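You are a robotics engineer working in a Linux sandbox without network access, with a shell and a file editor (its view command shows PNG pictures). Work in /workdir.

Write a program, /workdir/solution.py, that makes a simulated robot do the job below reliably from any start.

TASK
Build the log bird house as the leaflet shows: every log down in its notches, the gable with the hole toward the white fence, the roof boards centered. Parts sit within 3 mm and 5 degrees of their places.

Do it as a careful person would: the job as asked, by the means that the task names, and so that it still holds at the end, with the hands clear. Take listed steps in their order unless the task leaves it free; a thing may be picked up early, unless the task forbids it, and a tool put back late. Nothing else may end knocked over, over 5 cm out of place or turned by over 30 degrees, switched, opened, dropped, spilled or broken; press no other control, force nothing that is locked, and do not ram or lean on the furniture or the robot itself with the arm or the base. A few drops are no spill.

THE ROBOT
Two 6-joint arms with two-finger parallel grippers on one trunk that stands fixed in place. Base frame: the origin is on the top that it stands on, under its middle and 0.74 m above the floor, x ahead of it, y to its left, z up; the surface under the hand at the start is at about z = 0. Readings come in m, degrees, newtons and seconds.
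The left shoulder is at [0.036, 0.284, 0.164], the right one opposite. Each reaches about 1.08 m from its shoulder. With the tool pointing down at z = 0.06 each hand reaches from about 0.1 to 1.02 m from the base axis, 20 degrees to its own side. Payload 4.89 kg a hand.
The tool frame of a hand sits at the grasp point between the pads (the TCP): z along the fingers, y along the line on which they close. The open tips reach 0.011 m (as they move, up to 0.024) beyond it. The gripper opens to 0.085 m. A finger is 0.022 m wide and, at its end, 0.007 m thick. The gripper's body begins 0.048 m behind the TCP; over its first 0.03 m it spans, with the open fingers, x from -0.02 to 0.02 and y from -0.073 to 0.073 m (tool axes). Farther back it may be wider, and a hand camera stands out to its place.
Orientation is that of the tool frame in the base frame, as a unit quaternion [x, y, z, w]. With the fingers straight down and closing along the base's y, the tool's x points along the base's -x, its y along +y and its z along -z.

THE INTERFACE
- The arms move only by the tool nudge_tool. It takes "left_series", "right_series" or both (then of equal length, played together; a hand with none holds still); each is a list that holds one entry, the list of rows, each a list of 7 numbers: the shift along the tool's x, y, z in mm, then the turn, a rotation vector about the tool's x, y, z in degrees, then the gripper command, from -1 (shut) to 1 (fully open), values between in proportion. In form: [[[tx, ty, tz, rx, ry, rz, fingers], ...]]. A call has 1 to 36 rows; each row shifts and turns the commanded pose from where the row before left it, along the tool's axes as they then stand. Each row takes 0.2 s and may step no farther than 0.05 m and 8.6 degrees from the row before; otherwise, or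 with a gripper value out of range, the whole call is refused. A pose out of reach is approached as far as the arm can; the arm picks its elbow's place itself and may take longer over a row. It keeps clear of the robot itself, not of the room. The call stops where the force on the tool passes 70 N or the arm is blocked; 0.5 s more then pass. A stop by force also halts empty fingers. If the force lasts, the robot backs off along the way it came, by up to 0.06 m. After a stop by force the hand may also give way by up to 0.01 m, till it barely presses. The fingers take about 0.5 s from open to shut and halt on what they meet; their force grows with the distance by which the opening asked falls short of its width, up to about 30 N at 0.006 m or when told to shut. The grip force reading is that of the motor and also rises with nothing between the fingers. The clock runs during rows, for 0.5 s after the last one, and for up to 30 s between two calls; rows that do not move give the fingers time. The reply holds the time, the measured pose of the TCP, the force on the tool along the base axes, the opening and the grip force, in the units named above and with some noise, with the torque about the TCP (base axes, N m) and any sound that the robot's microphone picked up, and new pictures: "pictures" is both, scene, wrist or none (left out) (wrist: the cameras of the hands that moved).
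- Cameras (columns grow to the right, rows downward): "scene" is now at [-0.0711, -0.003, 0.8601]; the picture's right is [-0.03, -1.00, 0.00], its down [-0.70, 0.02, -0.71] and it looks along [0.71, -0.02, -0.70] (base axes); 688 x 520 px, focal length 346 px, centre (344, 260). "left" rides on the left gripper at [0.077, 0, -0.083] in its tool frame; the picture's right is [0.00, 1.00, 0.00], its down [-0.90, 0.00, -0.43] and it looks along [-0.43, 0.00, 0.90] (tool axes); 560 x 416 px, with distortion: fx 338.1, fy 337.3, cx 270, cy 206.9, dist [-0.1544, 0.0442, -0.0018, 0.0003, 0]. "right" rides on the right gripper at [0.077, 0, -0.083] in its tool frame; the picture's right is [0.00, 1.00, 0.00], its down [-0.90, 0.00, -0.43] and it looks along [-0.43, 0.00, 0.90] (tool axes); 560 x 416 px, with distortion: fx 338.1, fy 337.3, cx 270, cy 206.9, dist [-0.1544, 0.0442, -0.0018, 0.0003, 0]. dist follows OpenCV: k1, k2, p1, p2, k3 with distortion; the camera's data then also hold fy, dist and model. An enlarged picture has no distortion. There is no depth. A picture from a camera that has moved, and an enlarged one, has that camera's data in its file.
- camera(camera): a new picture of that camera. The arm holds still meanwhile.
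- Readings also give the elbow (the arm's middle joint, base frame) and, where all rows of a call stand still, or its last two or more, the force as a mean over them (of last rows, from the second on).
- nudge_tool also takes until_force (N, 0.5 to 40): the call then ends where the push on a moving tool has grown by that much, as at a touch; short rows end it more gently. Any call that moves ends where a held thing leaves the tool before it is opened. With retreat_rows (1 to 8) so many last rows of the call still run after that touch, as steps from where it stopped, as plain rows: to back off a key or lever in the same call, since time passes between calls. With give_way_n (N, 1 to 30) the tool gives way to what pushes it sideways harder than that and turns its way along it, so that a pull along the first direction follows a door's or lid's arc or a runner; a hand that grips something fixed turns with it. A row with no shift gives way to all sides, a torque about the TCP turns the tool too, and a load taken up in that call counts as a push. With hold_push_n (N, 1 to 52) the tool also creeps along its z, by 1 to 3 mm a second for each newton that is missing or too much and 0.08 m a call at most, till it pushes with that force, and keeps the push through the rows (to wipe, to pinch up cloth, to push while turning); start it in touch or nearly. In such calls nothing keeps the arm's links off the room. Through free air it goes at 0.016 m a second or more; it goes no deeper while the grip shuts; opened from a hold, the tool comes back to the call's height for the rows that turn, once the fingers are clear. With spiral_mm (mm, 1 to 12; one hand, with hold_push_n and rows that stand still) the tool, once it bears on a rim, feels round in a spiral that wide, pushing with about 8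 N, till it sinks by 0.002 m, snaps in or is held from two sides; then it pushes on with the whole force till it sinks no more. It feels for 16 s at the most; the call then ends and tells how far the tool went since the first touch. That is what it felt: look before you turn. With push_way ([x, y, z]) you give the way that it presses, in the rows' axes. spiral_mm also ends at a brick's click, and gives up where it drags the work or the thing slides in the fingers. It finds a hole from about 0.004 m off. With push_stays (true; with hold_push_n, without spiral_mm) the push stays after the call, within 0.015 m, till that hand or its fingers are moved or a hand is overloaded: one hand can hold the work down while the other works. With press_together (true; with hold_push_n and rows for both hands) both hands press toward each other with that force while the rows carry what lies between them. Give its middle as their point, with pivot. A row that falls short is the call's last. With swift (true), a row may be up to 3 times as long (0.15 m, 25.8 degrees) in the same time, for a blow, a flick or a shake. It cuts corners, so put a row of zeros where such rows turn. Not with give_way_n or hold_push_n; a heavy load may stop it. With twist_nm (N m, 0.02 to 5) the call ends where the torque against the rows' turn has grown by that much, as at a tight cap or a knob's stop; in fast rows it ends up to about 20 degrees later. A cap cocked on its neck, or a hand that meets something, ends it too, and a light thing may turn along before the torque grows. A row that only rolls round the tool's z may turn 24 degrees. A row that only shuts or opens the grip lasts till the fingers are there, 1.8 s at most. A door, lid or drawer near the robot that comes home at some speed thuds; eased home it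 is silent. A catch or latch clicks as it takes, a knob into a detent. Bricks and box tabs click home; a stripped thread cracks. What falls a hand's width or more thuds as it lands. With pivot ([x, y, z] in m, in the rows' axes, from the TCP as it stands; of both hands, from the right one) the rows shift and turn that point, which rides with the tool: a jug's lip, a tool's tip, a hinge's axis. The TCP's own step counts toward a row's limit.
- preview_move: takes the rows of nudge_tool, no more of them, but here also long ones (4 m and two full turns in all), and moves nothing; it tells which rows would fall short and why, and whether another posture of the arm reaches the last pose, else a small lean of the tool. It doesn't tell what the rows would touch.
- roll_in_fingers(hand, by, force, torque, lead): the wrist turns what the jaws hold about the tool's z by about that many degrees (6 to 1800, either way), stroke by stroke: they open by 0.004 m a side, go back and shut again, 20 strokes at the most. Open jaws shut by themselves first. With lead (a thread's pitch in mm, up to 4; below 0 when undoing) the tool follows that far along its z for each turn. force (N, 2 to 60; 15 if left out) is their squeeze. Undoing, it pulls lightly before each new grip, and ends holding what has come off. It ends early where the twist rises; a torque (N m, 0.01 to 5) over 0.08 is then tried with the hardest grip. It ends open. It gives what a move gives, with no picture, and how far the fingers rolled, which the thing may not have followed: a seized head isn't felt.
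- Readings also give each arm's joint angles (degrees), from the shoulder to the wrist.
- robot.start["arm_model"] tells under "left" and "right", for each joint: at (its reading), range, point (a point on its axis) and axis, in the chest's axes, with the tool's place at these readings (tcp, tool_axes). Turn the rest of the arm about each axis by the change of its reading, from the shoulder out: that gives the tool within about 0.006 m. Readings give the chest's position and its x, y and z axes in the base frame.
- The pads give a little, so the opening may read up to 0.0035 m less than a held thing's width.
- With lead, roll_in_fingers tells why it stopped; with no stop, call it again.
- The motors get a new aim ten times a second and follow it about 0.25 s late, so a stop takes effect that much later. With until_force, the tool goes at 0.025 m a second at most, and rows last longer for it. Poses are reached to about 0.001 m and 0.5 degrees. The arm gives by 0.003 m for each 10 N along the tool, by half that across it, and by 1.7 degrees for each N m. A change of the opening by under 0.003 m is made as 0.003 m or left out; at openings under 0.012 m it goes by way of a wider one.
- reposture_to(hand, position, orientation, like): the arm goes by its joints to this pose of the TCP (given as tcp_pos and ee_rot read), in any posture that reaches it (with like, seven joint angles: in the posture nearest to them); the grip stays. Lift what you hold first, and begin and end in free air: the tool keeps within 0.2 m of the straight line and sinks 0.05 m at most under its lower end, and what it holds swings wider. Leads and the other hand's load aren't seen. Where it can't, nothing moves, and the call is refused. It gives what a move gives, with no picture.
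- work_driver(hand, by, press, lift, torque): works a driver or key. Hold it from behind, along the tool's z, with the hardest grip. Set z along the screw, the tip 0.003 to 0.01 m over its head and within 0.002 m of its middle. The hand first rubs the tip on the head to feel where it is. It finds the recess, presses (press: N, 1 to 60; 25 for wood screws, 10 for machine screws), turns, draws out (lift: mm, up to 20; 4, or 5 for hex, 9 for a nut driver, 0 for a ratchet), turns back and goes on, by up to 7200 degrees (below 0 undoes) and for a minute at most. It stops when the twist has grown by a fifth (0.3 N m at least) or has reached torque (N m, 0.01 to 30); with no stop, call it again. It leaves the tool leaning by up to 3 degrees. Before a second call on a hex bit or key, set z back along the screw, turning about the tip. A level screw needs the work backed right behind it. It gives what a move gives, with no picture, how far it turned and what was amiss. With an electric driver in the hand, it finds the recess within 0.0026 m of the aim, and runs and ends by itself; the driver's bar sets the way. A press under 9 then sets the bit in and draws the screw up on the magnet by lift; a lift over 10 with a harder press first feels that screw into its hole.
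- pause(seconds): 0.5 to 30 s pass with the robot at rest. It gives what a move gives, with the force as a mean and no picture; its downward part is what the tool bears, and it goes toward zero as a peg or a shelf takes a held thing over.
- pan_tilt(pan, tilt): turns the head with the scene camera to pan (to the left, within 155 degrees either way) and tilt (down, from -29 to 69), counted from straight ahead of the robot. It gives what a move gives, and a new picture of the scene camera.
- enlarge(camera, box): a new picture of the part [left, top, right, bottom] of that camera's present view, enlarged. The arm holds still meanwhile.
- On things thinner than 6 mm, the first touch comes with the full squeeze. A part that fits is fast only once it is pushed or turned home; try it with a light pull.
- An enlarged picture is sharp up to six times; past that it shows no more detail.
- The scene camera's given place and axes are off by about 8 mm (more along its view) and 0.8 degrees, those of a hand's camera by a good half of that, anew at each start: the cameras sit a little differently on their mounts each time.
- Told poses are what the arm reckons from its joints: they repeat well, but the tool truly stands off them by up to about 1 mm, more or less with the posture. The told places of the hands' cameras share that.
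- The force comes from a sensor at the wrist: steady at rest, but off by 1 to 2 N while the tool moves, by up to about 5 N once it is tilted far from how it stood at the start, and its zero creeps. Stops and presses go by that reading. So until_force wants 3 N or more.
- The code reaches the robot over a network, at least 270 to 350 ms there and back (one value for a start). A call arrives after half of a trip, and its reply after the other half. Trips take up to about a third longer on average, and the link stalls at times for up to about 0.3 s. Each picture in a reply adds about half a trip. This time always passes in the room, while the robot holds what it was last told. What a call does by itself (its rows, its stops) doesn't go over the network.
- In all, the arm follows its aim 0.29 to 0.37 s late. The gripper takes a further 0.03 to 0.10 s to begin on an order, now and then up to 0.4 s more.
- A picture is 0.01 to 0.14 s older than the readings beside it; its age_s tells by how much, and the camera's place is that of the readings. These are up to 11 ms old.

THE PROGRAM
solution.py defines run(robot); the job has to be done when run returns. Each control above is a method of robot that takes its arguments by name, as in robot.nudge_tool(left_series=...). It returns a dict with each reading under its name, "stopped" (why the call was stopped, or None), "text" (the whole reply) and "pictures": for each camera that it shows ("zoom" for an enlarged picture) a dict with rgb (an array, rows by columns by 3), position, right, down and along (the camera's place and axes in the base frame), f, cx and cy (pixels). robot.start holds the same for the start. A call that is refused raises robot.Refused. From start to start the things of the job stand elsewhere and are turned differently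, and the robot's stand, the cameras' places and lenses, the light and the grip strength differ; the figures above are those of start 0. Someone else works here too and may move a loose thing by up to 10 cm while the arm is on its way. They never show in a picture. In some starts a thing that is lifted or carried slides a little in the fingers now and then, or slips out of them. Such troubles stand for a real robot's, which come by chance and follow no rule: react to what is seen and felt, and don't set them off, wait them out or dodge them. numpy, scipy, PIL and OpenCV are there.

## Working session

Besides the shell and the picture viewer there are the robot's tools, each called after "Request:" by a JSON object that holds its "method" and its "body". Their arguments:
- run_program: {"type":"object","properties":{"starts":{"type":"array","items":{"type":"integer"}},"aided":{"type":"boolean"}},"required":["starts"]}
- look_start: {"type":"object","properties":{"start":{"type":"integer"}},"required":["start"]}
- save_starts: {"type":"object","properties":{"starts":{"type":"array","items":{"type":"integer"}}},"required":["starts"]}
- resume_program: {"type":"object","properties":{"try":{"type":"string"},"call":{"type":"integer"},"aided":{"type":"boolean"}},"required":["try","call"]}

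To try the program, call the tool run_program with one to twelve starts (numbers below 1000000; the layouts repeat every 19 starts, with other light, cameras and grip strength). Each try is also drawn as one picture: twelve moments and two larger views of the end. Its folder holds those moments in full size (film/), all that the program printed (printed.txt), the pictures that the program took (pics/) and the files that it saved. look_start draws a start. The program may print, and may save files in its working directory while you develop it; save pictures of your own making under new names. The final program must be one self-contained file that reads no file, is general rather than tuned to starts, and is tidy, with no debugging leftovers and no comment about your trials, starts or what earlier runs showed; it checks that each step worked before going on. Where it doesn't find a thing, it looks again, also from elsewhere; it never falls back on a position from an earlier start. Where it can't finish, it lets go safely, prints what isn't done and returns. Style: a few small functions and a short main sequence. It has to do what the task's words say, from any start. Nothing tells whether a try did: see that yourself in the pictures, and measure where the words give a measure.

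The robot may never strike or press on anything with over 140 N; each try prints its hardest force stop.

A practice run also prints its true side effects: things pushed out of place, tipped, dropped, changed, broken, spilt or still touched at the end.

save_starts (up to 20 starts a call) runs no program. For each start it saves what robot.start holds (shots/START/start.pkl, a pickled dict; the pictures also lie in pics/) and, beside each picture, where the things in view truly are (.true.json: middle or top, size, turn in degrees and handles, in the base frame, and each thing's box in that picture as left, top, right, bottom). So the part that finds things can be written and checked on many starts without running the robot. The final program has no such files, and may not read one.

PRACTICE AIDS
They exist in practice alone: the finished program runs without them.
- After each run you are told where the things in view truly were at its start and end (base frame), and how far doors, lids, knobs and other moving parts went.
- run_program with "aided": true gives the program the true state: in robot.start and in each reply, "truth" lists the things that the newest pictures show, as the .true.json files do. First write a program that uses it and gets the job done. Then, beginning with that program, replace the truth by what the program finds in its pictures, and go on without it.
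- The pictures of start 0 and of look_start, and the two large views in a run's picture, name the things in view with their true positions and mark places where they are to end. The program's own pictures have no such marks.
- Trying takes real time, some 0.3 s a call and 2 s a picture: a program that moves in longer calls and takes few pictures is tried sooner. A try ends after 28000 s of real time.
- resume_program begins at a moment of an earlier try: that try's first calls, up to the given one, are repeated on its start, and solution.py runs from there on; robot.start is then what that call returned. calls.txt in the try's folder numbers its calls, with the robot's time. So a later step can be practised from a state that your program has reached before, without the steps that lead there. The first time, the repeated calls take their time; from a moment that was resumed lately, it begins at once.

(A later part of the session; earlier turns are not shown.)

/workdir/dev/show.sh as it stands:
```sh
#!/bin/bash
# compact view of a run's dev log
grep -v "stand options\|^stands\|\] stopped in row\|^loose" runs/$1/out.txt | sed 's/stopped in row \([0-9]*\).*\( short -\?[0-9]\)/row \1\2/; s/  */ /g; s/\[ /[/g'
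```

```bash
cd /workdir; ls runs; ls runs/016_start0 | head -30; bash dev/show.sh 016_start0 | head -220
```

```text
002_start1
003_start0
004_start0
005_start0
006_start0
007_start0
007_start1
007_start10
007_start11
007_start2
007_start3
007_start4
007_start5
007_start6
007_start7
007_start8
007_start9
008_start4
009_start0
010_start0
011_start0
012_start0
014_start0
014_start18
015_start0
016_start0
calls.txt
film
film.png
log.pkl
n000_take.jpg
n001_gripped.jpg
n002_lifted.jpg
n003_sight.jpg
n004_sight.jpg
n005_sight.jpg
n006_seated.jpg
n007_take.jpg
n008_gripped.jpg
n009_lifted.jpg
n010_sight.jpg
n011_sight.jpg
n012_sight.jpg
n013_seated.jpg
n014_take.jpg
n015_gripped.jpg
n016_lifted.jpg
n017_sight.jpg
n018_sight.jpg
n019_sight.jpg
n020_sight.jpg
n021_seated.jpg
n022_take.jpg
n023_gripped.jpg
n024_lifted.jpg
n025_sight.jpg
calibration 6 [0.75 0.55 0.53 1.51 0.67 0.29] [2.19 3.68 0.02 0.05 0.09 0.29]
left mount [-6.07 1.69 -3.22 0.03 0.04 0.13] [807.1 29.9 2.9]
calibration 6 [1.1 0.91 0.68 0.65 0.72 0.58] [-2.49 0.74 -0.24 0.03 0.06 -0.03]
right mount [2.96 2.92 -1. 0.24 0.25 0.01] [804.6 30.5 2.9]
rail [-0. -633.1 0.1] 0.8216122541962255
gable [731. 284.6 -78.2] 0.862369689300891 ring 0.53065765
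gable [654.4 206.2 79.2] 0.8546061703694754 ring 0.1424874
short log in layer 1 call 66
 cost 2.3
 take right short log [685.4 -405.3 -20.6] +10/+16 lean 0
 match 0.84 [0.45 -0.4 -0.65 -0.03 0.25 0.1 ]
 width 19.9 None
 probe gripped w 19.9 tight 0.82 37 [0.87 0.67 0.49 0.02 -0.15 -0.06] free 39 [0.61 -1.41 1.32]
 probe lifted w 19.9 tight 0.77 31 [0.59 0.63 -0.52 0.05 -0.02 -0.08] free 37 [0.02 -1.87 -0.13]
 put right short log in layer 1 [-60. 0. 33.]
 probe sight w 19.9 tight 0.64 16 [0.9 0.67 0.44 0. -0.12 -0.12] free 20 [-0.07 -1.79 -0.21]
 held 0.64 [0.9 0.67 0.44 0. -0.12 -0.12] house 0.82 [0.75 -0.42 -0.33 -0.34 -0.09 -0.04] [0.11 0.07 0.18 0.06]
 probe sight w 19.9 tight 0.61 13 [-1.37 -0.03 -1.19 0.03 0.07 0.01] free 19 [-1.26 -1.35 0.46]
 held 0.61 [-1.37 -0.03 -1.19 0.03 0.07 0.01] house 0.75 [-0.05 0.06 0.19 -0.01 0.04 0.02] [0.11 0.07 0.18 0.06]
 probe sight w 19.9 tight 0.59 11 [-0.03 -0.04 -0.25 0.05 0.02 -0.06] free 12 [0.01 -0.18 0.25]
 held 0.59 [-0.03 -0.04 -0.25 0.05 0.02 -0.06] house 0.79 [0.39 -0.14 -0.13 -0.05 0.01 -0.01] [0.11 0.07 0.18 0.06]
 down row 14 short 1.4 [-0.4 0. 1.2]
 seated 0.76 [-0.52 0.11 0.94 -0.8 -0.11 0.21] [0.2 0.2 0.4 2.19 0.54 0.1 ] house 0.75
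short log in layer 1 call 85
 cost 3.0
 take left short log [708.4 -105.1 -6.1] +0/+0 lean 0
 match 0.88 [2.2 -0.21 -0.49 0.05 0.38 0.14]
 width 19.9 None
 probe gripped w 19.9 tight 0.86 44 [0.11 -0.05 -0.18 0.06 -0.01 0.27] free 45 [0.11 -0.24 -0.07]
 probe lifted w 19.9 tight 0.89 47 [0.21 -0.03 -0.59 0.02 -0.21 0.29] free 47 [0.23 -0.69 -0.36]
 put left short log in layer 1 [60. 0. 33.]
 probe sight w 19.9 tight 0.56 7 [-0.08 -0.1 -1.22 -0.01 -0.22 0.04] free 18 [0.02 -2.63 -0.04]
 held 0.56 [-0.08 -0.1 -1.22 -0.01 -0.22 0.04] house 0.65 [1.14 -0.66 1.14 0.34 0.08 0.06] [0.09 0.07 0.1 0.04]
 probe sight w 19.9 tight 0.69 24 [0.08 0.17 -1.26 0. 0.15 0.15] free 19 [0.06 -0.19 -0.49]
 held 0.69 [0.08 0.17 -1.26 0. 0.15 0.15] house 0.66 [0.09 -0.01 0.07 0.17 0.16 0.04] [0.08 0.07 0.1 0.04]
 probe sight w 19.9 tight 0.70 25 [0.03 0.02 -0.13 0.03 0.05 0.02] free 24 [0.03 -0.11 0.1 ]
 held 0.70 [0.03 0.02 -0.13 0.03 0.05 0.02] house 0.65 [-0.27 0.2 -0.11 0.03 0.03 -0.02] [0.09 0.07 0.1 0.04]
 down None short 0.8 [-0.5 1.5 2.5]
 seated 0.81 [0.05 -0.29 1. 0.41 0.36 -0.08] [0.13 0.18 0.39 2.06 0.35 0.1 ] house 0.64
long log in layer 1 call 125
 cost 0.0
 take left long log [835.7 163.2 4.2] +0/+0 lean 0
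 match 0.89 [0.26 -0.84 0.4 0.03 0.43 0. ]
 width 19.9 None
 probe gripped w 19.9 tight 0.84 39 [-0.23 -0.11 0.08 0.04 0.07 0.09] free 39 [-0.26 0.15 0.18]
 probe lifted w 19.9 tight 0.90 44 [-0.11 -0.19 -0.5 0.01 -0.18 0.03] free 44 [-0.05 -0.63 -0.37]
 put left long log in layer 1 [0. -45. 44.]
 probe sight w 19.9 tight 0.71 24 [-0.12 -0.13 -0.43 0. -0.11 0.04] free 23 [-0.03 -0.7 -0.34]
 held 0.71 [-0.12 -0.13 -0.43 0. -0.11 0.04] house 0.78 [-0. 0.23 -0.43 -0.59 -0.27 -0.08] [0.09 0.08 0.16 0.06]
 probe sight w 19.9 tight 0.68 20 [0.04 0.03 -0.13 -0.01 -0.09 0.04] free 20 [0.09 -0.25 -0.24]
 held 0.68 [0.04 0.03 -0.13 -0.01 -0.09 0.04] house 0.78 [-0.02 0.1 0.03 -0.13 0.02 0.03] [0.1 0.08 0.14 0.06]
 down row 14 short 3.1 [0. 0.4 -1.2]
 probe sight w 19.9 tight 0.70 22 [0.01 -0.01 -0.02 -0.01 -0.02 -0. ] free 21 [0.03 -0.05 -0.05]
 held 0.70 [0.01 -0.01 -0.02 -0.01 -0.02 -0. ] house 0.78 [-0.15 -0.15 -0.04 -0.09 0.05 -0.04] [0.09 0.08 0.14 0.06]
 down row 14 short 2.3 [-0.1 0.7 -0.2]
 probe sight w 19.9 tight 0.67 19 [0.02 -0. -0.07 -0.03 -0.01 0.03] free 20 [0.03 -0.1 -0.03]
 held 0.67 [0.02 -0. -0.07 -0.03 -0.01 0.03] house 0.77 [0.13 0.1 0.29 -0.09 0.06 -0.03] [0.1 0.08 0.15 0.06]
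 down None short -0.3 [-0.8 -0.7 1.6]
 seated 0.71 [-0.16 0.16 -0.27 -0.14 -0.12 0. ] [0.12 0.21 0.42 2.32 0.34 0.08] house 0.77
long log in layer 1 call 147
 cost 3.1
 take right long log [926.4 -342.3 24.9] +0/+8 lean 0
 match 0.89 [0.16 -1.76 -0.95 0.01 -0.33 -0.09]
 width 19.9 None
 probe gripped w 19.9 tight 0.84 35 [-0.35 0.6 0.22 -0.06 -0.09 -0.08] free 38 [-0.25 0.24 -0.13]
 probe lifted w 19.9 tight 0.86 37 [-0.56 0.62 -0.9 -0.05 -0.11 -0.07] free 41 [-0.46 -0.3 -1.23]
 put right long log in layer 1 [0. 45. 44.]
 probe sight w 19.9 tight 0.76 27 [-0.38 0.7 0.05 -0.03 -0.16 -0.02] free 30 [-0.47 -0.07 -0.88]
 held 0.76 [-0.38 0.7 0.05 -0.03 -0.16 -0.02] house 0.73 [-2.13 0.04 -1.41 0.7 0.22 -0.15] [0.12 0.1 0.17 0.08]
 probe sight w 19.9 tight 0.78 28 [-0.04 -0.04 0.01 -0.03 -0.11 -0.01] free 27 [0.02 2.5 -3.03]
 held 0.78 [-0.04 -0.04 0.01 -0.03 -0.11 -0.01] house 0.68 [0.12 0.13 -0.17 0.12 -0.09 0. ] [0.12 0.1 0.16 0.09]
 probe sight w 19.9 tight 0.73 23 [0. 0. -0.01 -0.02 -0.11 0.01] free 20 [0.06 2.68 -3.28]
 held 0.73 [0. 0. -0.01 -0.02 -0.11 0.01] house 0.70 [0.25 -0.13 0.31 0.04 0.02 0.01] [0.12 0.1 0.15 0.09]
 down None short 1.5 [-1.3 -0.1 3.5]
 seated 0.80 [0.13 0.14 1.35 -0.6 -0.51 0.12] [0.16 0.19 0.36 2.09 0.36 0.07] house 0.71
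short log in layer 2 call 190
 cost 0.0
 take right short log [718.8 -191.9 20.8] +0/+0 lean 0
 match 0.88 [-0.24 0.35 -1.22 -0.02 0.42 -0.11]
 width 0.0 None
TROUBLE 197 the fingers missed the short log
short log in layer 2 call 199
 cost 0.0
 take left short log [681.9 -145.8 17.3] +0/+0 lean 0
 match 0.91 [1.71 -2.06 0.79 0.05 0.31 0.04]
 width 19.9 None
 probe gripped w 19.9 tight 0.83 40 [-0.07 0.03 -0.18 0.06 0.09 0.04] free 39 [-0.05 -0.05 0.26]
 probe lifted w 19.9 tight 0.84 42 [0.01 -0. -0.61 -0.01 -0.17 0.06] free 43 [-0. -0.76 -0.42]
 put left short log in layer 2 [-60. 0. 55.]
 probe sight w 19.9 tight 0.61 14 [-0.82 -0.12 0.09 0.05 -0.07 0.02] free 13 [-0.87 -0.02 -0.27]
 held 0.61 [-0.82 -0.12 0.09 0.05 -0.07 0.02] house 0.67 [2.71 -0.14 1.66 -1.06 -0.29 0.25] [0.1 0.09 0.14 0.06]
 probe sight w 19.9 tight 0.67 20 [0.53 0.06 -0.3 0.03 0.04 -0.02] free 19 [0.55 -0.33 0.06]
 held 0.67 [0.53 0.06 -0.3 0.03 0.04 -0.02] house 0.67 [-0.1 -0.09 -0.25 -0.14 -0.02 0.04] [0.1 0.08 0.14 0.06]
 down None short 0.9 [0. 0.4 2.9]
 seated 0.78 [-0.01 0.49 0.79 0.33 -0.71 -0.13] [0.23 0.19 0.51 2.05 0.42 0.1 ] house 0.69
short log in layer 2 call 216
 cost 0.6
 take right short log [683.6 -478. 4.9] +10/+16 lean 0
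 match 0.91 [0.39 -0.29 -0.02 -0.01 0.13 -0.07]
 width 19.9 None
 probe gripped w 19.9 tight 0.85 41 [0.32 0.57 -0.14 -0.01 0.05 -0.2 ] free 41 [0.34 -0.12 0.14]
 probe lifted w 19.9 tight 0.82 37 [0.31 0.59 -0.22 0.01 0. -0.16] free 38 [0.31 -0.23 -0.01]
 put right short log in layer 2 [60. 0. 55.]
 probe sight w 19.9 tight 0.70 24 [0.31 0.56 -0.28 0.06 -0.06 -0.21] free 24 [0.27 -0.32 -0.2 ]
 held 0.70 [0.31 0.56 -0.28 0.06 -0.06 -0.21] house 0.77 [-2.31 0.54 -0.21 0.02 0.01 -0.26] [0.07 0.08 0.13 0.05]
 probe sight w 19.9 tight 0.75 29 [-0. 0. 0.02 0.05 -0.02 0.01] free 29 [-0.01 0.02 -0.07]
 held 0.75 [-0. 0. 0.02 0.05 -0.02 0.01] house 0.75 [0.01 -0.14 0.31 0.07 -0.08 0.03] [0.07 0.07 0.13 0.04]
 probe sight w 19.9 tight 0.74 28 [-0.01 0.02 0. 0.06 -0.02 0. ] free 27 [-0.02 -0.01 -0.09]
 held 0.74 [-0.01 0.02 0. 0.06 -0.02 0. ] house 0.74 [-0.35 0.09 -0.05 -0.03 0.05 -0.02] [0.07 0.07 0.12 0.04]
 down None short 0.7 [-0.5 0.6 2.6]
 seated 0.79 [0.41 -0.79 1.49 -0.26 -2.06 -0.26] [0.19 0.2 0.43 2.28 0.53 0.09] house 0.73
long log in layer 2 call 235
 cost 0.0
 take right long log [924.3 -172.2 -6.5] +0/+0 lean 0
 match 0.89 [0.01 -0.17 -0.47 -0.04 0.3 0. ]
 width 20.3 None
 probe gripped w 20.3 tight 0.82 37 [-1.13 0.88 -0.4 -0.09 -0.08 -0.1 ] free 44 [-0.29 -0.91 -0.02]
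 probe lifted w 20.3 tight 0.87 43 [-0.23 0.91 -1.14 -0.06 -0.16 -0.01] free 44 [-0.18 -1.38 -0.38]
 put right long log in layer 2 [0. -45. 66.]
 probe sight w 20.3 tight 0.77 31 [-1.18 0.96 -0.61 -0.04 -0.2 -0.01] free 35 [-0.23 -1.23 -0.24]
 held 0.77 [-1.18 0.96 -0.61 -0.04 -0.2 -0.01] house 0.72 [-0.3 1.14 -0.58 -0.12 0.18 0.02] [0.1 0.08 0.15 0.06]
 probe sight w 19.9 tight 0.79 33 [0.94 -0.04 -0.55 -0.06 -0. -0.05] free 33 [0.96 -0.61 -0.03]
 held 0.79 [0.94 -0.04 -0.55 -0.06 -0. -0.05] house 0.71 [-0.35 0. -0.34 -0.06 0.07 0.05] [0.1 0.08 0.14 0.06]
 down None short -0.1 [-0.3 0.3 1.8]
 seated 0.78 [0.4 -0.2 -0.67 0.3 -0.16 -0.27] [0.13 0.18 0.37 2.08 0.3 0.07] house 0.71
long log in layer 2 call 251
 cost 0.1
 take right long log [919.7 -467.5 27.6] +0/+8 lean 0
 match 0.91 [-0.2 -1.05 1.27 0.01 -0.08 -0.08]
 width 19.9 None
 probe gripped w 19.9 tight 0.92 43 [-0.32 0.66 0.21 -0.03 -0.07 -0.08] free 43 [-0.33 0.18 -0.21]
 probe lifted w 19.9 tight 0.92 42 [0.28 0.69 -0.44 -0.01 -0.18 -0.05] free 42 [-0.25 -0.36 -1. ]
 put right long log in layer 2 [0. 45. 66.]
 probe sight w 19.9 tight 0.82 32 [0.24 0.71 -0.22 -0.03 -0.04 -0.02] free 33 [0.23 -0.33 -0.21]
 held 0.82 [0.24 0.71 -0.22 -0.03 -0.04 -0.02] house 0.81 [1.18 -1.17 -0.52 0.13 -0.11 -0.16] [0.17 0.1 0.19 0.07]
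 probe sight w 19.9 tight 0.74 25 [0.05 -0.03 -0.02 -0.01 -0.04 -0.01] free 25 [-0.26 -0.15 -0.76]
 held 0.74 [0.05 -0.03 -0.02 -0.01 -0.04 -0.01] house 0.79 [0.12 0.11 -0.14 0.11 -0.07 0.02] [0.18 0.1 0.2 0.08]
 down row 14 short 2.2 [-0.2 0.4 1.1]
 probe sight w 19.9 tight 0.78 29 [-0.05 -0.01 0.04 -0.01 -0.03 0.02] free 27 [-0.26 -0.16 -0.68]
 held 0.78 [-0.05 -0.01 0.04 -0.01 -0.03 0.02] house 0.77 [0.06 -0.37 -0.24 -0.08 0.04 0.07] [0.19 0.1 0.21 0.08]
 down row 14 short 2.3 [-0.3 0.3 0.9]
 probe sight w 19.9 tight 0.78 29 [0.01 0.01 -0. -0.02 -0.02 -0. ] free 29 [-0.22 -0.16 -0.63]
 held 0.78 [0.01 0.01 -0. -0.02 -0.02 -0. ] house 0.72 [-0.26 0.04 0.08 -0.31 0.11 0.12] [0.19 0.1 0.21 0.08]
 down row 14 short 2.9 [-0.4 0.2 1.4]
TROUBLE 272 the long log in layer 2 does not go down
 set down [620. 40. 120.]
long log in layer 2 call 279
 cost 0.1
 take right long log [621.2 40. -60.1] +0/+8 lean 0
 match 0.91 [-1.62 -0.72 0.62 0.02 -0.01 -0.03]
 width 19.9 None
 probe gripped w 19.9 tight 0.85 35 [-0.14 0.6 0.29 0.02 0.01 -0.21] free 33 [0.38 0.02 0.28]
 probe lifted w 19.9 tight 0.86 37 [0.01 0.58 -0.14 0.01 -0.13 -0.18] free 39 [0.62 -0.57 -0.25]
 put right long log in layer 2 [0. 45. 66.]
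 probe sight w 19.9 tight 0.78 29 [-0.17 0.63 0.36 -0.03 0. -0.11] free 28 [-0.23 0.47 0.06]
 held 0.78 [-0.17 0.63 0.36 -0.03 0. -0.11] house 0.73 [-0.05 0.27 0.25 -0.23 0.03 -0.01] [0.19 0.1 0.2 0.07]
 probe sight w 19.9 tight 0.78 29 [-0.01 -0.02 0.05 -0.02 0.02 -0.01] free 24 [-1.23 0.71 -0.57]
 held 0.78 [-0.01 -0.02 0.05 -0.02 0.02 -0.01] house 0.71 [0.21 -0.05 -0.1 -0.2 0.05 0.02] [0.2 0.1 0.23 0.09]
 down row 14 short 3.2 [0.6 0.1 1.6]
 probe sight w 19.9 tight 0.79 29 [-0.05 0.01 0.09 0.01 0.03 -0.02] free 26 [0.51 -0.04 0.63]
 held 0.79 [-0.05 0.01 0.09 0.01 0.03 -0.02] house 0.63 [-0.34 -0.22 -0.2 -0.12 0.17 0.14] [0.2 0.1 0.23 0.08]
 probe sight w 19.9 tight 0.79 29 [-0.09 0. 0.03 -0.01 0.02 0.02] free 29 [0.52 -0.21 0.49]
 held 0.79 [-0.09 0. 0.03 -0.01 0.02 0.02] house 0.67 [0.14 0.2 0.4 -0.2 0.01 -0.02] [0.2 0.1 0.22 0.08]
 probe sight w 19.9 tight 0.79 29 [-0.05 0.02 0.06 0. 0.02 0.01] free 26 [-1.12 0.57 -0.6 ]
 held 0.79 [-0.05 0.02 0.06 0. 0.02 0.01] house 0.65 [-0.3 -0.04 0.21 -0.23 0.02 -0.02] [0.2 0.1 0.23 0.08]
 down row 11 short 6.5 [0.1 -1.4 -1.4]
 probe sight w 19.9 tight 0.78 28 [0.03 -0.01 -0.07 0.01 0.04 -0.01] free 28 [0.03 -0.02 0.18]
 held 0.78 [0.03 -0.01 -0.07 0.01 0.04 -0.01] house 0.72 [0.4 -0.11 -0.11 0.07 -0.1 -0.02] [0.2 0.1 0.23 0.08]
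 probe sight w 19.9 tight 0.78 29 [0.05 0. -0.05 0.03 0.04 0. ] free 28 [0.67 -0.18 0.65]
 held 0.78 [0.05 0. -0.05 0.03 0.04 0. ] house 0.70 [-0.09 -0.05 -0.1 -0.08 -0.02 -0.04] [0.19 0.1 0.22 0.08]
 down row 14 short 3.6 [0.2 0.2 1. ]
TROUBLE 307 the long log in layer 2 does not go down
 set down [620. 40. 120.]
long log in layer 2 call 314
 cost 0.1
 take right long log [622.6 40. -59.7] +0/+8 lean 0
 match 0.89 [-2. -0.72 0.41 0.01 -0.06 -0.07]
 width 19.9 None
 probe gripped w 19.9 tight 0.85 35 [-0.74 0.61 0.46 0.02 0.07 -0.08] free 32 [-0.29 0.35 0.5 ]
 probe lifted w 19.9 tight 0.90 40 [-0.62 0.61 0.09 0.01 -0.08 -0.06] free 40 [-0.65 0.07 -0.27]
 put right long log in layer 2 [0. 45. 66.]
 probe sight w 19.9 tight 0.76 26 [-0.12 0.63 0.2 -0.04 0.1 -0.04] free 27 [-0.2 0.27 0.48]
 held 0.76 [-0.12 0.63 0.2 -0.04 0.1 -0.04] house 0.66 [0.41 -0.02 0.74 0.52 -0.31 -0.13] [0.2 0.1 0.21 0.07]
 probe sight w 19.9 tight 0.76 26 [-0.04 -0.01 0.1 0.02 0.11 -0.04] free 19 [-1.69 3.44 -2.64]
 held 0.76 [-0.04 -0.01 0.1 0.02 0.11 -0.04] house 0.67 [0.49 -0.15 -0.04 0.72 -0.32 -0.09] [0.2 0.1 0.19 0.08]
 probe sight w 19.9 tight 0.76 26 [0.03 -0.02 -0.14 0. 0.07 0.01] free 13 [-1.7 3.91 -3.72]
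 held 0.76 [0.03 -0.02 -0.14 0. 0.07 0.01] house 0.71 [0.33 0.08 -0.53 0.58 -0.45 -0.03] [0.19 0.1 0.2 0.08]
 probe sight w 19.9 tight 0.76 26 [-0.07 -0.01 0.09 0. 0.07 -0.02] free 22 [-0.68 2.85 -2.6 ]
 held 0.76 [-0.07 -0.01 0.09 0. 0.07 -0.02] house 0.71 [0. 0.15 -0.22 0.34 -0.14 0.01] [0.18 0.1 0.2 0.08]
 down row 14 short 1.2 [0.3 0.7 1. ]
 seated 0.80 [-0.83 0.1 1.17 -0.3 0.84 -0.06] [0.16 0.18 0.37 2.06 0.35 0.07] house 0.74
short log in layer 3 call 337
 cost 0.0
 take right short log [717.1 -271. -8.9] +0/+0 lean 0
 match 0.87 [-0.03 0.39 -1.33 -0.02 0.44 -0.05]
 width 19.9 None
 probe gripped w 19.9 tight 0.88 47 [0.75 0.68 -0.4 -0.06 -0.14 -0.01] free 48 [0.76 -0.47 -0.27]
 probe lifted w 19.9 tight 0.87 45 [0.84 0.68 -0.66 -0.02 -0.28 0.03] free 41 [0.87 -0.8 -0.56]
 put right short log in layer 3 [-60. 0. 77.]
 probe sight w 19.9 tight 0.71 26 [0.75 0.7 -0.52 -0.05 -0.15 -0.03] free 28 [0.77 -0.64 -0.36]
 held 0.71 [0.75 0.7 -0.52 -0.05 -0.15 -0.03] house 0.71 [-2.2 0.33 1.09 -0. 0.96 0.11] [0.1 0.09 0.14 0.06]
 probe sight w 19.9 tight 0.67 22 [0.02 -0.01 0.02 -0.01 -0.07 -0.02] free 22 [0.03 -0.02 -0.16]
 held 0.67 [0.02 -0.01 0.02 -0.01 -0.07 -0.02] house 0.78 [0.49 0.13 0.03 0.17 0.35 0.02] [0.1 0.1 0.14 0.06]
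 down row 14 short 2.9 [0. 0.5 -0.6]
 probe sight w 19.9 tight 0.73 29 [0.01 -0.02 -0.13 -0.04 -0.08 -0.03] free 30 [0.04 -0.19 -0.16]
 held 0.73 [0.01 -0.02 -0.13 -0.04 -0.08 -0.03] house 0.79 [-0.35 -0.08 0.26 0.1 0.16 -0.02] [0.11 0.09 0.14 0.06]
 down None short -0.2 [-0.2 0.3 1.1]
 seated 0.83 [-0.03 -0.03 -0.17 -0.14 0.08 -0.32] [0.15 0.18 0.36 2.01 0.32 0.08] house 0.78
short log in layer 3 call 356
 cost 0.9
 take right short log [736.3 -330. 6.8] +20/+16 lean 0
 match 0.86 [0.12 -0.4 -1.16 -0.02 0.2 -0.04]
 width 19.9 None
 probe gripped w 19.9 tight 0.86 43 [-0.62 0.72 -0.15 0. 0.07 -0.01] free 41 [-0.49 -0.04 0.37]
 probe lifted w 19.9 tight 0.83 40 [-0.57 0.69 -0.52 0.04 -0.09 0.03] free 38 [0.18 -1.27 0.04]
 put right short log in layer 3 [60. 0. 77.]
 probe sight w 19.9 tight 0.75 29 [-0.58 0.65 -0.54 0.01 -0.08 -0. ] free 32 [-0.68 -0.72 -0.47]
 held 0.75 [-0.58 0.65 -0.54 0.01 -0.08 -0. ] house 0.74 [0.63 0.24 -0.98 -0.46 0.16 -0.01] [0.07 0.09 0.11 0.05]
 probe sight w 19.9 tight 0.74 28 [-0.06 -0.01 -0.02 -0.01 -0.09 0. ] free 24 [0.72 -0.87 -0.01]
 held 0.74 [-0.06 -0.01 -0.02 -0.01 -0.09 0. ] house 0.72 [0.16 -0.24 0.47 -0.15 -0.07 0.02] [0.07 0.08 0.12 0.05]
```

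View /workdir/start0/pics/000_scene.png

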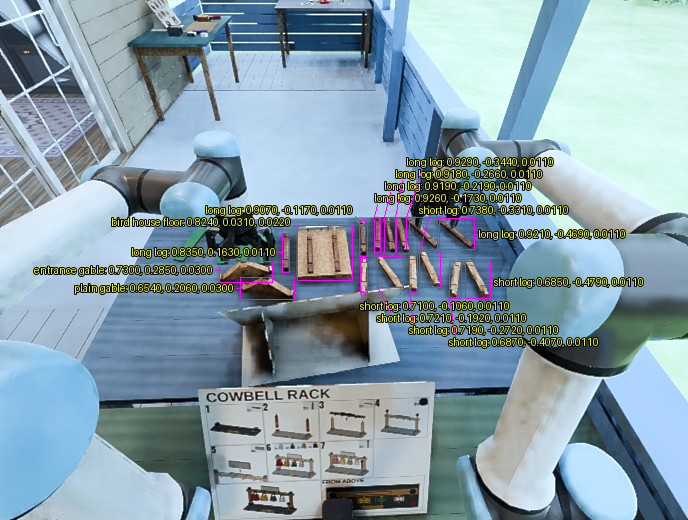

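```bash
cd /workdir; bash dev/show.sh 016_start0 | sed -n '221,420p' | grep -v "probe sight" | cut -c1-170; ls runs/016_start0/*.jpg | tail -60 | xargs -n1 basename | tr '\n' ' '; ls runs/016_start0/film; ls runs/016_start0/*.pkl
```

```text
 down row 14 short 1.8 [-0.4 0.8 0.9]
 seated 0.81 [-1.46 0.02 1.46 -1.01 -0.34 0.27] [0.19 0.2 0.3 2.23 0.46 0.09] house 0.69
long log in layer 3 call 372
 cost 0.0
 take right long log [917.3 -217.9 0.1] +0/+0 lean 0
 match 0.88 [0.37 0.41 -1.51 -0.01 0.53 -0.09]
 width 19.9 None
 probe gripped w 19.9 tight 0.84 38 [-0.4 0.59 -0.07 0.02 -0.15 -0.06] free 44 [0.41 -0.58 -0.18]
 probe lifted w 19.9 tight 0.83 38 [-0.35 0.65 -0.44 0.04 -0.35 0.08] free 44 [0.61 -1.16 -0.58]
 put right long log in layer 3 [0. -45. 88.]
 held 0.75 [0.46 0.63 -0.8 0.01 -0.21 -0.01] house 0.68 [-0.56 0.64 0.01 0.34 0.07 -0.23] [0.11 0.09 0.14 0.05]
 held 0.74 [0.04 -0.01 -0.14 0.01 -0.13 -0.02] house 0.73 [0.07 -0.08 0.02 0.44 0.08 0.14] [0.09 0.1 0.16 0.05]
 held 0.71 [0.05 -0. -0.09 0.02 -0.08 -0. ] house 0.73 [-0.28 0.18 -0.08 0.1 0.01 0.02] [0.09 0.1 0.16 0.06]
 down None short 0.2 [-0.7 0.2 2.5]
 seated 0.76 [0.12 -0.47 -0.2 0.08 -0.61 0.18] [0.11 0.19 0.37 2.11 0.3 0.07] house 0.71
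long log in layer 3 call 390
 cost 0.5
 take right long log [916.5 -265. 1.3] -20/+0 lean 0
 match 0.83 [0.19 -0.04 0.09 -0.02 -0.21 -0.13]
 width 19.9 None
 probe gripped w 19.9 tight 0.75 29 [0.24 0.69 -0.91 0.06 -0.06 -0. ] free 38 [-0.53 -2.77 0.15]
 probe lifted w 19.9 tight 0.79 34 [-0.4 0.71 -1.88 -0. -0.21 0.09] free 43 [-0.33 -3.21 -0.12]
 put right long log in layer 3 [0. 45. 88.]
 held 0.61 [0.29 0.74 -0.77 0.01 -0.04 0.15] house 0.69 [-0.48 -0.68 -0.14 -0.07 0.1 0.12] [0.09 0.12 0.21 0.06]
 held 0.71 [-1.02 -0.13 -1.38 0.02 0.02 -0.17] house 0.70 [0.13 0.03 -0.05 -0.15 0.05 -0.02] [0.09 0.12 0.19 0.06]
 held 0.75 [0.15 -0.07 -0.52 -0.02 0.1 -0.03] house 0.70 [-0.03 -0.04 -0.02 -0.06 -0.05 0.03] [0.09 0.12 0.19 0.06]
 down None short 0.5 [-1.3 1. 2.3]
 seated 0.78 [0.99 0.24 0.67 0.44 -0.05 0.11] [0.16 0.18 0.39 2.07 0.27 0.07] house 0.68
gable with the hole call 408
 cost 0.0
 take left gable [654.6 206.5 78.8] +0/+0 lean 0
 match 0.90 [-0.41 -0.93 -0.38 0.09 0.24 0.28]
 width 19.9 None
 probe gripped w 19.9 tight 0.90 54 [0.59 0.09 -0.96 0.03 0.05 -0. ] free 55 [0.6 -1. 0.06]
 probe lifted w 19.9 tight 0.85 46 [0.62 0.01 -1.14 -0.07 0.09 0.01] free 46 [0.62 -1.17 0.11]
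 put left plain gable [-60. 0. 88.]
 held 0.80 [-0.28 -0.07 -0.22 -0.06 0.1 0.02] house 0.70 [3.31 -0.74 1.26 0.15 -0.2 0.16] [0.1 0.09 0.13 0.05]
 held 0.76 [0.13 0.05 -0.17 0.06 0.01 -0. ] house 0.70 [0.01 0.12 -0.04 0.05 0. 0.06] [0.1 0.09 0.13 0.05]
 down None short -0.4 [0.2 0.5 2.2]
 seated 0.81 [-1.22 -0.4 0.45 -0.63 0.14 0.32] [0.17 0.17 0.24 0.23 0.17 0.08] house 0.68
gable with the hole call 425
 cost 3.4
 take left gable [731.4 285.5 -78.1] +0/+16 lean 0
 match 0.92 [0.2 -0.14 0.12 -0.14 0.08 -0.09]
 width 19.5 None
 probe gripped w 19.5 tight 0.87 49 [-0.34 -0.15 -0.36 -0.14 -0.1 0.34] free 51 [-0.45 -0.61 -0.67]
 probe lifted w 19.5 tight 0.87 49 [-0.27 -0.04 -0.74 -0.07 -0.09 0.35] free 50 [-0.41 -1.06 -0.59]
 put left gable with the hole [60. 0. 88.]
 held 0.68 [1.11 -0.71 -0.41 -0.59 -0. -0.24] house 0.71 [-0.11 -0.13 -0.76 -0.1 0.48 -0.15] [0.1 0.12 0.16 0.06]
 held 0.69 [0.02 -0.16 0.05 -0.2 -0. -0.01] house 0.69 [-0.24 -0.29 -0.07 -0.07 0.15 -0.02] [0.09 0.11 0.17 0.06]
 held 0.71 [-0.14 0.06 -0.36 0.02 -0.14 0.03] house 0.71 [0.05 0.35 -0.01 -0.01 0.13 -0.01] [0.1 0.12 0.17 0.06]
 down row 13 short 5.1 [0.5 0.3 1.2]
 held 0.76 [-0.23 0.16 -0.43 0.13 -0.17 0.06] house 0.71 [0.1 0.09 -0.1 0.16 -0.27 -0.02] [0.09 0.11 0.15 0.05]
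 down row 13 short 4.8 [0.7 -0.2 1.6]
 held 0.77 [0.01 -0.01 0.04 0.01 -0.09 -0.04] house 0.72 [0.01 -0.17 0.03 0.03 0.04 0. ] [0.09 0.11 0.15 0.05]
 down row 13 short 4.7 [1.2 -0.1 1.3]
TROUBLE 483 the gable with the hole does not go down
 set down [620. 40. -120.]
gable with the hole call 489
 cost 0.4
 take left gable [620. 40. -120.] +0/+16 lean 0
 match 0.91 [-0.96 0.11 1.34 0.06 -0.38 0.27]
 width 19.9 None
 probe gripped w 19.9 tight 0.91 54 [0.81 -0. -0.13 -0.01 -0.04 -0. ] free 53 [0.86 0.3 -0.87]
 probe lifted w 19.9 tight 0.91 53 [0.85 0.04 -0.27 0.03 -0.04 -0.03] free 55 [0.75 -0.46 -0.51]
 put left gable with the hole [60. 0. 88.]
 held 0.83 [0.65 0.18 -0.64 0.03 -0.24 0.1 ] house 0.71 [0.06 0.16 0.14 0.13 0.08 -0.05] [0.1 0.11 0.15 0.05]
 held 0.84 [0.01 -0.02 -0.01 -0.02 -0.05 -0.02] house 0.69 [0.04 -0. -0.19 0. -0.08 -0.01] [0.1 0.11 0.16 0.05]
 down row 14 short 1.9 [0.5 0.1 1.2]
 seated 0.81 [-0.07 0.09 2.66 -1.35 0.05 0.23] [0.14 0.2 0.31 0.24 0.18 0.1 ] house 0.70
ridge log call 505
 cost 4.6
 take right long log [905.3 -115.1 -1.7] +30/+35 lean 0
 match 0.91 [-0.24 -1.37 0.51 -0.03 0.11 0.11]
 width 19.9 None
 probe gripped w 19.9 tight 0.86 44 [-0.41 0.58 0.31 -0.02 0.03 0.14] free 43 [-0.38 0.3 0.13]
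 probe lifted w 19.9 tight 0.89 48 [-0.43 0.59 0.01 -0.02 0.06 0.19] free 47 [-0.29 -0.46 0.66]
 put right ridge log [0. 0. 149.]
 held 0.84 [-0.46 0.55 0.2 -0.02 -0. 0.16] house 0.79 [-2.74 0.51 0.63 0.1 0.3 0.25] [0.18 0.12 0.24 0.07]
 held 0.78 [0.03 0.01 0.08 -0. -0.01 -0.02] house 0.74 [0.03 0.01 -0.15 -0.04 -0.06 -0.02] [0.19 0.11 0.22 0.07]
 down None short -1.8 [-0.1 0.9 1.1]
 seated 0.74 [-1.87 0.78 -2.32 0.18 -1.26 0.01] [0.3 0.21 0.55 2.3 0.58 0.09] house 0.74
lower roof board call 522
 cost 0.1
 take left roof board [886.1 304.7 -6.4] -10/+0 lean 0
 match 0.95 [-0.04 -0.71 0.12 0.07 0.22 -0. ]
 width 37.8 None
 probe gripped w 37.8 tight 0.94 43 [-0.61 0.07 -0.68 -0.03 -0.08 0.07] free 43 [-0.61 -0.55 -0.36]
 probe lifted w 37.8 tight 0.90 40 [-0.56 0.04 -1.38 -0.06 -0.1 -0.01] free 40 [-0.57 -1.65 -0.02]
 put left lower roof board [0. 62. 116.]
 held 0.93 [-0.48 -0.18 -0.28 -0. -0.05 -0.04] house 0.51 [2.16 -1.05 -0.98 0.25 0.02 -0.06] [0.12 0.17 0.24 0.08]
 held 0.96 [-0.03 0.06 -0.02 0.01 -0.05 0.04] house 0.50 [-0.38 0.28 -0.22 -0.34 0.05 -0.09] [0.11 0.14 0.2 0.07]
 held 0.95 [0. -0. 0.05 0.01 -0.05 0.01] house 0.54 [0.13 -0.44 -0.11 -0.61 -0.05 -0.02] [0.1 0.14 0.19 0.06]
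 held 0.96 [0. -0.03 0. 0.01 -0.04 -0.03] house 0.55 [-0.1 -0.25 -0.8 -0.49 0.18 0.06] [0.1 0.14 0.21 0.07]
 down row 12 short 6.5 [0.8 -0.2 2.8]
 held 0.81 [0.18 0.39 -0.85 -0.06 -0.09 0.62] house 0.57 [0.01 -0.34 0.41 -0.7 -0.22 -0.07] [0.11 0.13 0.2 0.07]
 held 0.83 [-0. 0.07 -0.22 -0.03 -0.03 -0. ] house 0.60 [0.19 0.21 0.49 -0.36 -0.11 0.06] [0.11 0.13 0.18 0.07]
 held 0.82 [-0. 0. -0.13 -0.02 -0.04 -0.01] house 0.59 [-0.01 -0.55 -0.19 -0.17 -0.01 -0.04] [0.11 0.13 0.18 0.07]
 down row 10 short 9.4 [1.5 0.4 1.6]
 held 0.86 [-0.13 0.04 -0.11 -0.02 -0.11 -0.19] house 0.58 [-0.01 0.09 0.26 0.07 -0.09 0.04] [0.11 0.13 0.18 0.07]
 held 0.85 [-0. 0.02 -0.07 -0.02 -0.1 -0.02] house 0.60 [0.23 0.03 -0.3 -0.1 -0.05 -0.03] [0.11 0.13 0.18 0.07]
 down row 13 short 6.7 [1. -0.4 2.7]
TROUBLE 554 the lower roof board does not go down
 set down [620. 120. -150.]
lower roof board call 560
 cost 0.1
 take left roof board [875.8 381.1 3.8] -10/+0 lean 0
 match 0.94 [-0.14 -0.91 0.5 0.01 0.12 -0.03]
 width 37.8 None
 probe gripped w 37.8 tight 0.93 42 [-0.75 0.07 -0.73 -0.03 -0.1 -0. ] free 43 [-0.74 -0.65 -0.32]
 probe lifted w 37.8 tight 0.91 40 [-0.57 0.05 -1.47 -0.09 -0.14 -0.07] free 40 [-0.57 -1.65 -0.21]
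 put left lower roof board [0. 62. 116.]
 held 0.92 [-0.56 -0.21 -0.33 -0.01 -0.09 -0.11] house 0.60 [-0.15 -0.15 0.26 0.04 -0.09 -0.03] [0.11 0.14 0.18 0.07]
 held 0.95 [0. 0.02 0.02 0.01 -0.06 0.01] house 0.60 [0.11 0.22 0.18 0.01 -0.04 0.01] [0.11 0.13 0.17 0.07]
 down row 11 short 9.1 [0.8 0. 2.8]
 held 0.94 [0.03 0.08 -0.19 -0.01 -0.09 0.04] house 0.59 [-0.17 0.15 -0.52 0.06 0.28 0.04] [0.11 0.13 0.18 0.07]
 held 0.96 [-0.01 -0.01 -0.01 -0. -0.07 -0.01] house 0.59 [-0.11 -0.18 0.19 -0.02 0.09 -0. ] [0.11 0.13 0.18 0.07]
 down row 11 short 9.3 [1.5 -0.3 2. ]
 held 0.88 [0.08 0.14 -0.24 -0.02 -0.13 0.2 ] house 0.57 [0.17 0.23 0.19 0.22 -0.08 0.02] [0.11 0.14 0.18 0.07]
 held 0.92 [-0.03 -0.01 -0.08 -0.01 -0.12 -0.03] house 0.59 [0.09 -0.18 -0.17 0.05 -0.02 -0.02] [0.11 0.13 0.19 0.07]
 down row 11 short 8.5 [1.1 0. 1.4]
TROUBLE 584 the lower roof board does not go down
 set down [620. 200. -150.]
lower roof board call 590
 cost 0.1
 take left roof board [618.9 201.2 29.6] -10/+0 lean 0
 match 0.94 [0.97 -1.14 1.63 0.07 0.11 0.1 ]
 width 37.8 None
 probe gripped w 37.8 tight 0.94 43 [0.1 0.13 0.08 -0.01 -0.06 0.16] free 43 [0.13 0.73 -0.74]
 probe lifted w 37.8 tight 0.91 40 [0.18 0.13 -0.7 -0.03 -0.04 0.12] free 40 [0.17 -0.96 0.13]
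 put left lower roof board [0. 62. 116.]
 held 0.94 [0.21 -0.12 0.37 0.03 -0.01 0.05] house 0.56 [-0.14 -0.13 -0.09 0.2 0.01 -0.09] [0.11 0.14 0.2 0.07]
 held 0.96 [0. 0.01 0.05 0.01 -0.04 0. ] house 0.59 [0.06 0.29 0.19 -0.07 -0.02 0.05] [0.1 0.13 0.19 0.07]
 down row 11 short 7.8 [1.7 -0.7 1.2]
 held 0.88 [0.02 0.13 -0.32 -0.02 -0.12 0.14] house 0.64 [-0.19 -0.03 -0.11 -0.05 -0.03 -0.09] [0.1 0.13 0.18 0.07]
 down row 11 short 8.5 [1.6 -1. 1.3]
 held 0.92 [0.01 0.06 -0.18 -0.01 -0.12 0.06] house 0.64 [-0.27 0.02 -0.14 0.09 -0.03 -0.13] [0.11 0.13 0.17 0.07]
 down row 14 short 3.6 [1.8 0.3 1.5]
TROUBLE 610 the lower roof board does not go down
 set down [620. 200. -150.]
lower roof board call 616
 cost 0.1
 take left roof board [872. 235.3 2.6] -10/+0 lean 0
 match 0.95 [0.05 -0.19 -0.27 0.04 0.16 0.18]
 width 37.8 None
 probe gripped w 37.8 tight 0.93 42 [0.56 0.03 -0.99 -0.05 -0.14 0.01] free 42 [0.58 -0.62 -0.71]
 probe lifted w 37.8 tight 0.89 38 [0.71 -0.02 -1.49 -0.08 -0.14 -0.02] free 39 [0.71 -1.69 -0.24]
 put left lower roof board [0. 62. 116.]
 held 0.91 [0.74 -0.19 -0.75 -0.04 -0.1 -0.09] house 0.56 [0.07 -0.31 -0.24 -0.12 -0.08 0.07] [0.11 0.14 0.2 0.08]
 held 0.94 [-0.01 0.04 -0.12 -0. -0.05 0. ] house 0.62 [0.3 0.11 0.35 -0.03 0.02 -0.05] [0.11 0.13 0.17 0.07]
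 down row 11 short 7.0 [1.5 0.1 1.9]
 held 0.84 [0.05 0.3 -0.69 -0.05 -0.13 0.38] house 0.59 [0.15 -0.12 0.04 -0.1 -0.01 -0.01] [0.11 0.13 0.18 0.07]
 held 0.86 [-0.01 0.07 -0.31 -0.03 -0.13 -0.01] house 0.61 [-0.21 -0.03 -0.22 0.01 -0.01 -0.02] [0.11 0.13 0.18 0.07]
 down row 13 short 5.0 [1.7 0.9 0.8]
 held 0.83 [0.16 0.14 -0.18 -0.02 -0.05 0.35] house 0.58 [-0.26 -0.02 -0.22 0.01 -0.01 0.06] [0.11 0.13 0.19 0.08]
 held 0.82 [0. 0.01 -0.03 -0.01 -0.02 0.01] house 0.59 [0.4 0.07 0.13 0.06 0.03 -0.04] [0.11 0.13 0.19 0.08]
 down row 14 short 3.3 [1.5 -0.2 2.3]
TROUBLE 640 the lower roof board does not go down
n116_gripped.jpg n117_lifted.jpg n118_sight.jpg n119_sight.jpg n120_seated.jpg n121_take.jpg n122_gripped.jpg n123_lifted.jpg n124_sight.jpg n125_sight.jpg n126_seated.jpg n127_take.jpg n128_gripped.jpg n129_lifted.jpg n130_sight.jpg n131_sight.jpg n132_sight.jpg n133_sight.jpg n134_sight.jpg n135_sight.jpg n136_sight.jpg n137_sight.jpg n138_sight.jpg n139_take.jpg n140_gripped.jpg n141_lifted.jpg n142_sight.jpg n143_sight.jpg n144_sight.jpg n145_sight.jpg n146_sight.jpg n147_sight.jpg n148_take.jpg n149_gripped.jpg n150_lifted.jpg n151_sight.jpg n152_sight.jpg n153_sight.jpg n154_sight.jpg n155_take.jpg n156_gripped.jpg n157_lifted.jpg n158_sight.jpg n159_sight.jpg n160_sight.jpg n161_sight.jpg n162_sight.jpg n163_sight.jpg n164_take.jpg n165_gripped.jpg n166_lifted.jpg n167_take.jpg n168_gripped.jpg n169_lifted.jpg n170_sight.jpg n171_sight.jpg n172_sight.jpg n173_sight.jpg n174_sight.jpg n175_sight.jpg 00_0s.png
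01_54s.png
02_103s.png
03_173s.png
04_289s.png
05_458s.png
06_714s.png
07_880s.png
08_1091s.png
09_1347s.png
10_1656s.png
11_1974s.png
runs/016_start0/log.pkl
runs/016_start0/state.pkl
runs/016_start0/state125.pkl
runs/016_start0/state147.pkl
runs/016_start0/state190.pkl
runs/016_start0/state199.pkl
runs/016_start0/state216.pkl
runs/016_start0/state235.pkl
runs/016_start0/state251.pkl
runs/016_start0/state279.pkl
runs/016_start0/state314.pkl
runs/016_start0/state337.pkl
runs/016_start0/state356.pkl
runs/016_start0/state372.pkl
runs/016_start0/state390.pkl
runs/016_start0/state408.pkl
runs/016_start0/state425.pkl
runs/016_start0/state489.pkl
runs/016_start0/state505.pkl
runs/016_start0/state522.pkl
runs/016_start0/state560.pkl
runs/016_start0/state590.pkl
runs/016_start0/state616.pkl
runs/016_start0/state646.pkl
runs/016_start0/state656.pkl
runs/016_start0/state66.pkl
runs/016_start0/state85.pkl
```

View /workdir/runs/016_start0/film.png

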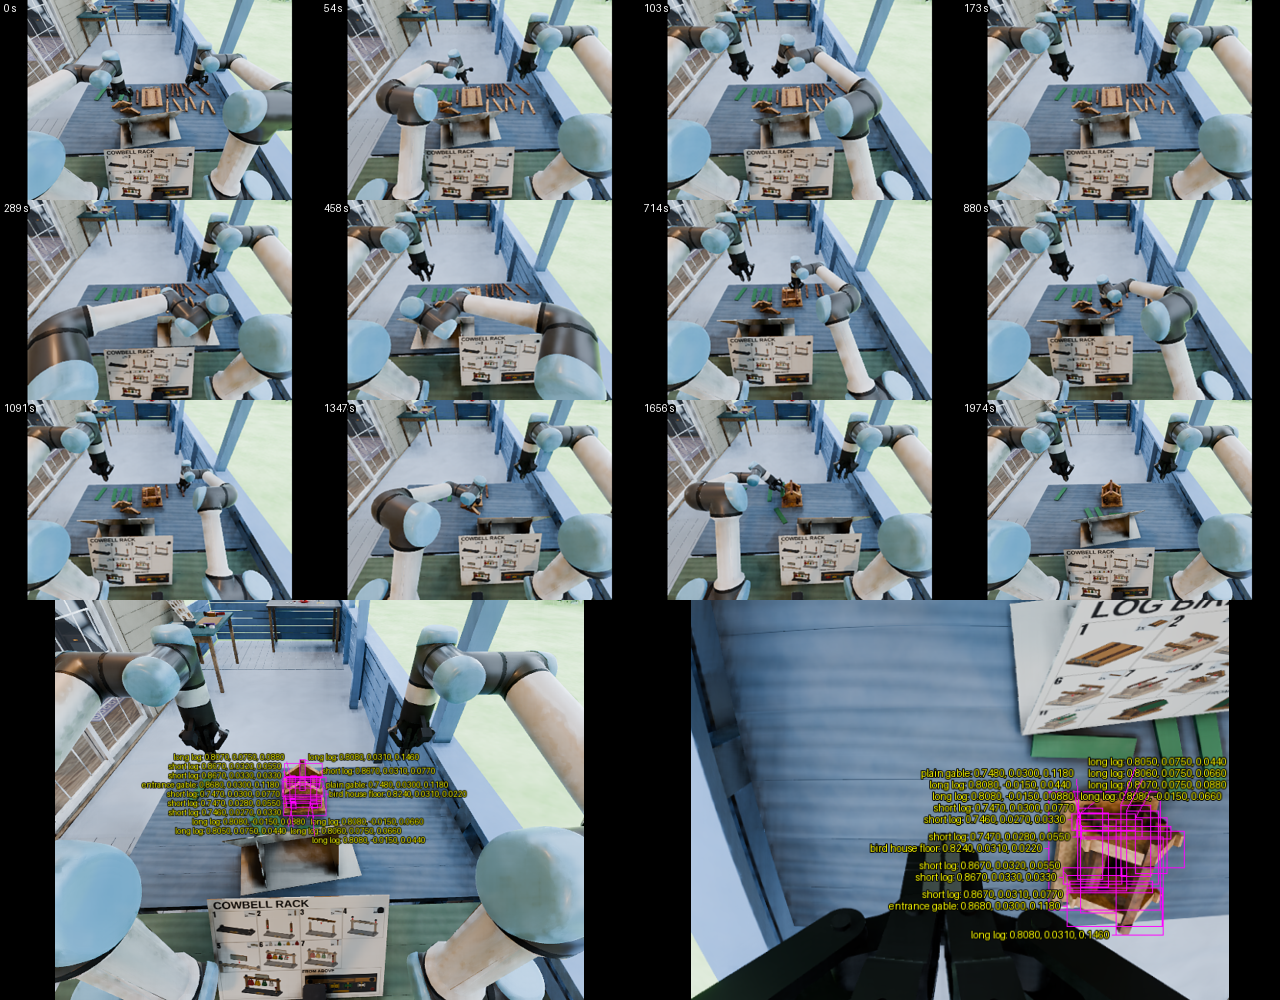

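```bash
cd /workdir; cat dev/mn.py dev/lib.py dev/view.py dev/rec.py; python3 dev/mn.py 016_start0 2 0.7 119 125 126 132 150 165
```

```text
import sys,glob; sys.path.insert(0,'/workdir/dev')
from view import *
run=sys.argv[1]; ims=[cv2.imread(glob.glob(f'/workdir/runs/{run}/n{int(k):03d}_*.jpg')[0])[:,:,::-1] for k in sys.argv[4:]]
mont(ims,int(sys.argv[2]),scale=float(sys.argv[3]))
import sys,glob,pickle,time
import numpy as np, cv2
np.set_printoptions(precision=2,suppress=True,linewidth=170)
def source(upto='z'):
    return ''.join(open(f).read() for f in sorted(glob.glob('/workdir/src/*.py')) if f.split('/')[-1][0]<=upto)
def draw(view,outlines,scale=2,hits=None):
    im=cv2.resize(view.rgb.clip(0,255).astype(np.uint8),None,fx=scale,fy=scale,interpolation=cv2.INTER_CUBIC)
    for o in outlines:
        if o.view is not view: continue
        off,cl=o.nearest_edges(1.2)
        for p,f,c in zip(o.pixels,off,cl):
            col=(0,255,0) if abs(f)<1 and c>0.5 else (255,0,0)
            q=((p+0.5)*scale-0.5)
            cv2.circle(im,(int(q[0]*16),int(q[1]*16)),16,col,-1,cv2.LINE_AA,4)
    return im
def mm(v): return np.array(v)/np.repeat([0.001,np.pi/180],3)
import pickle,cv2,numpy as np
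def load(run): return pickle.load(open(f'/workdir/runs/{run}/shots.pkl','rb'))
def mont(ims,cols,path='/workdir/v/a.png',size=None,scale=1):
    size=size or (ims[0].shape[1],ims[0].shape[0])
    ims=[cv2.resize(i,size,interpolation=cv2.INTER_AREA) for i in ims]
    while len(ims)%cols: ims.append(ims[0]*0)
    m=np.vstack([np.hstack(ims[i:i+cols]) for i in range(0,len(ims),cols)])
    if scale!=1: m=cv2.resize(m,None,fx=scale,fy=scale,interpolation=cv2.INTER_CUBIC)
    cv2.imwrite(path,m[:,:,::-1])
import pickle,glob,cv2
def load_log(run):
    d=f'/workdir/runs/{run}'
    out=[]
    with open(d+'/log.pkl','rb') as f:
        while True:
            try: out.append(pickle.load(f))
            except EOFError: break
    files={}
    for p in sorted(glob.glob(d+'/pics/*.png'),key=lambda p:int(p.split('/')[-1].split('_')[0])):
        files.setdefault(p.split('_')[-1][:-4],[]).append(p)
    class Pic(dict):
        def __missing__(self,k):
            if k=='rgb': return cv2.imread(self['file'])[:,:,::-1].copy()
            raise KeyError(k)
    for name,args,r in out:
        for c in r['pictures']:
            r['pictures'][c]=Pic(r['pictures'][c]); r['pictures'][c]['file']=files[c].pop(0) if files.get(c) else None
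    return out
```

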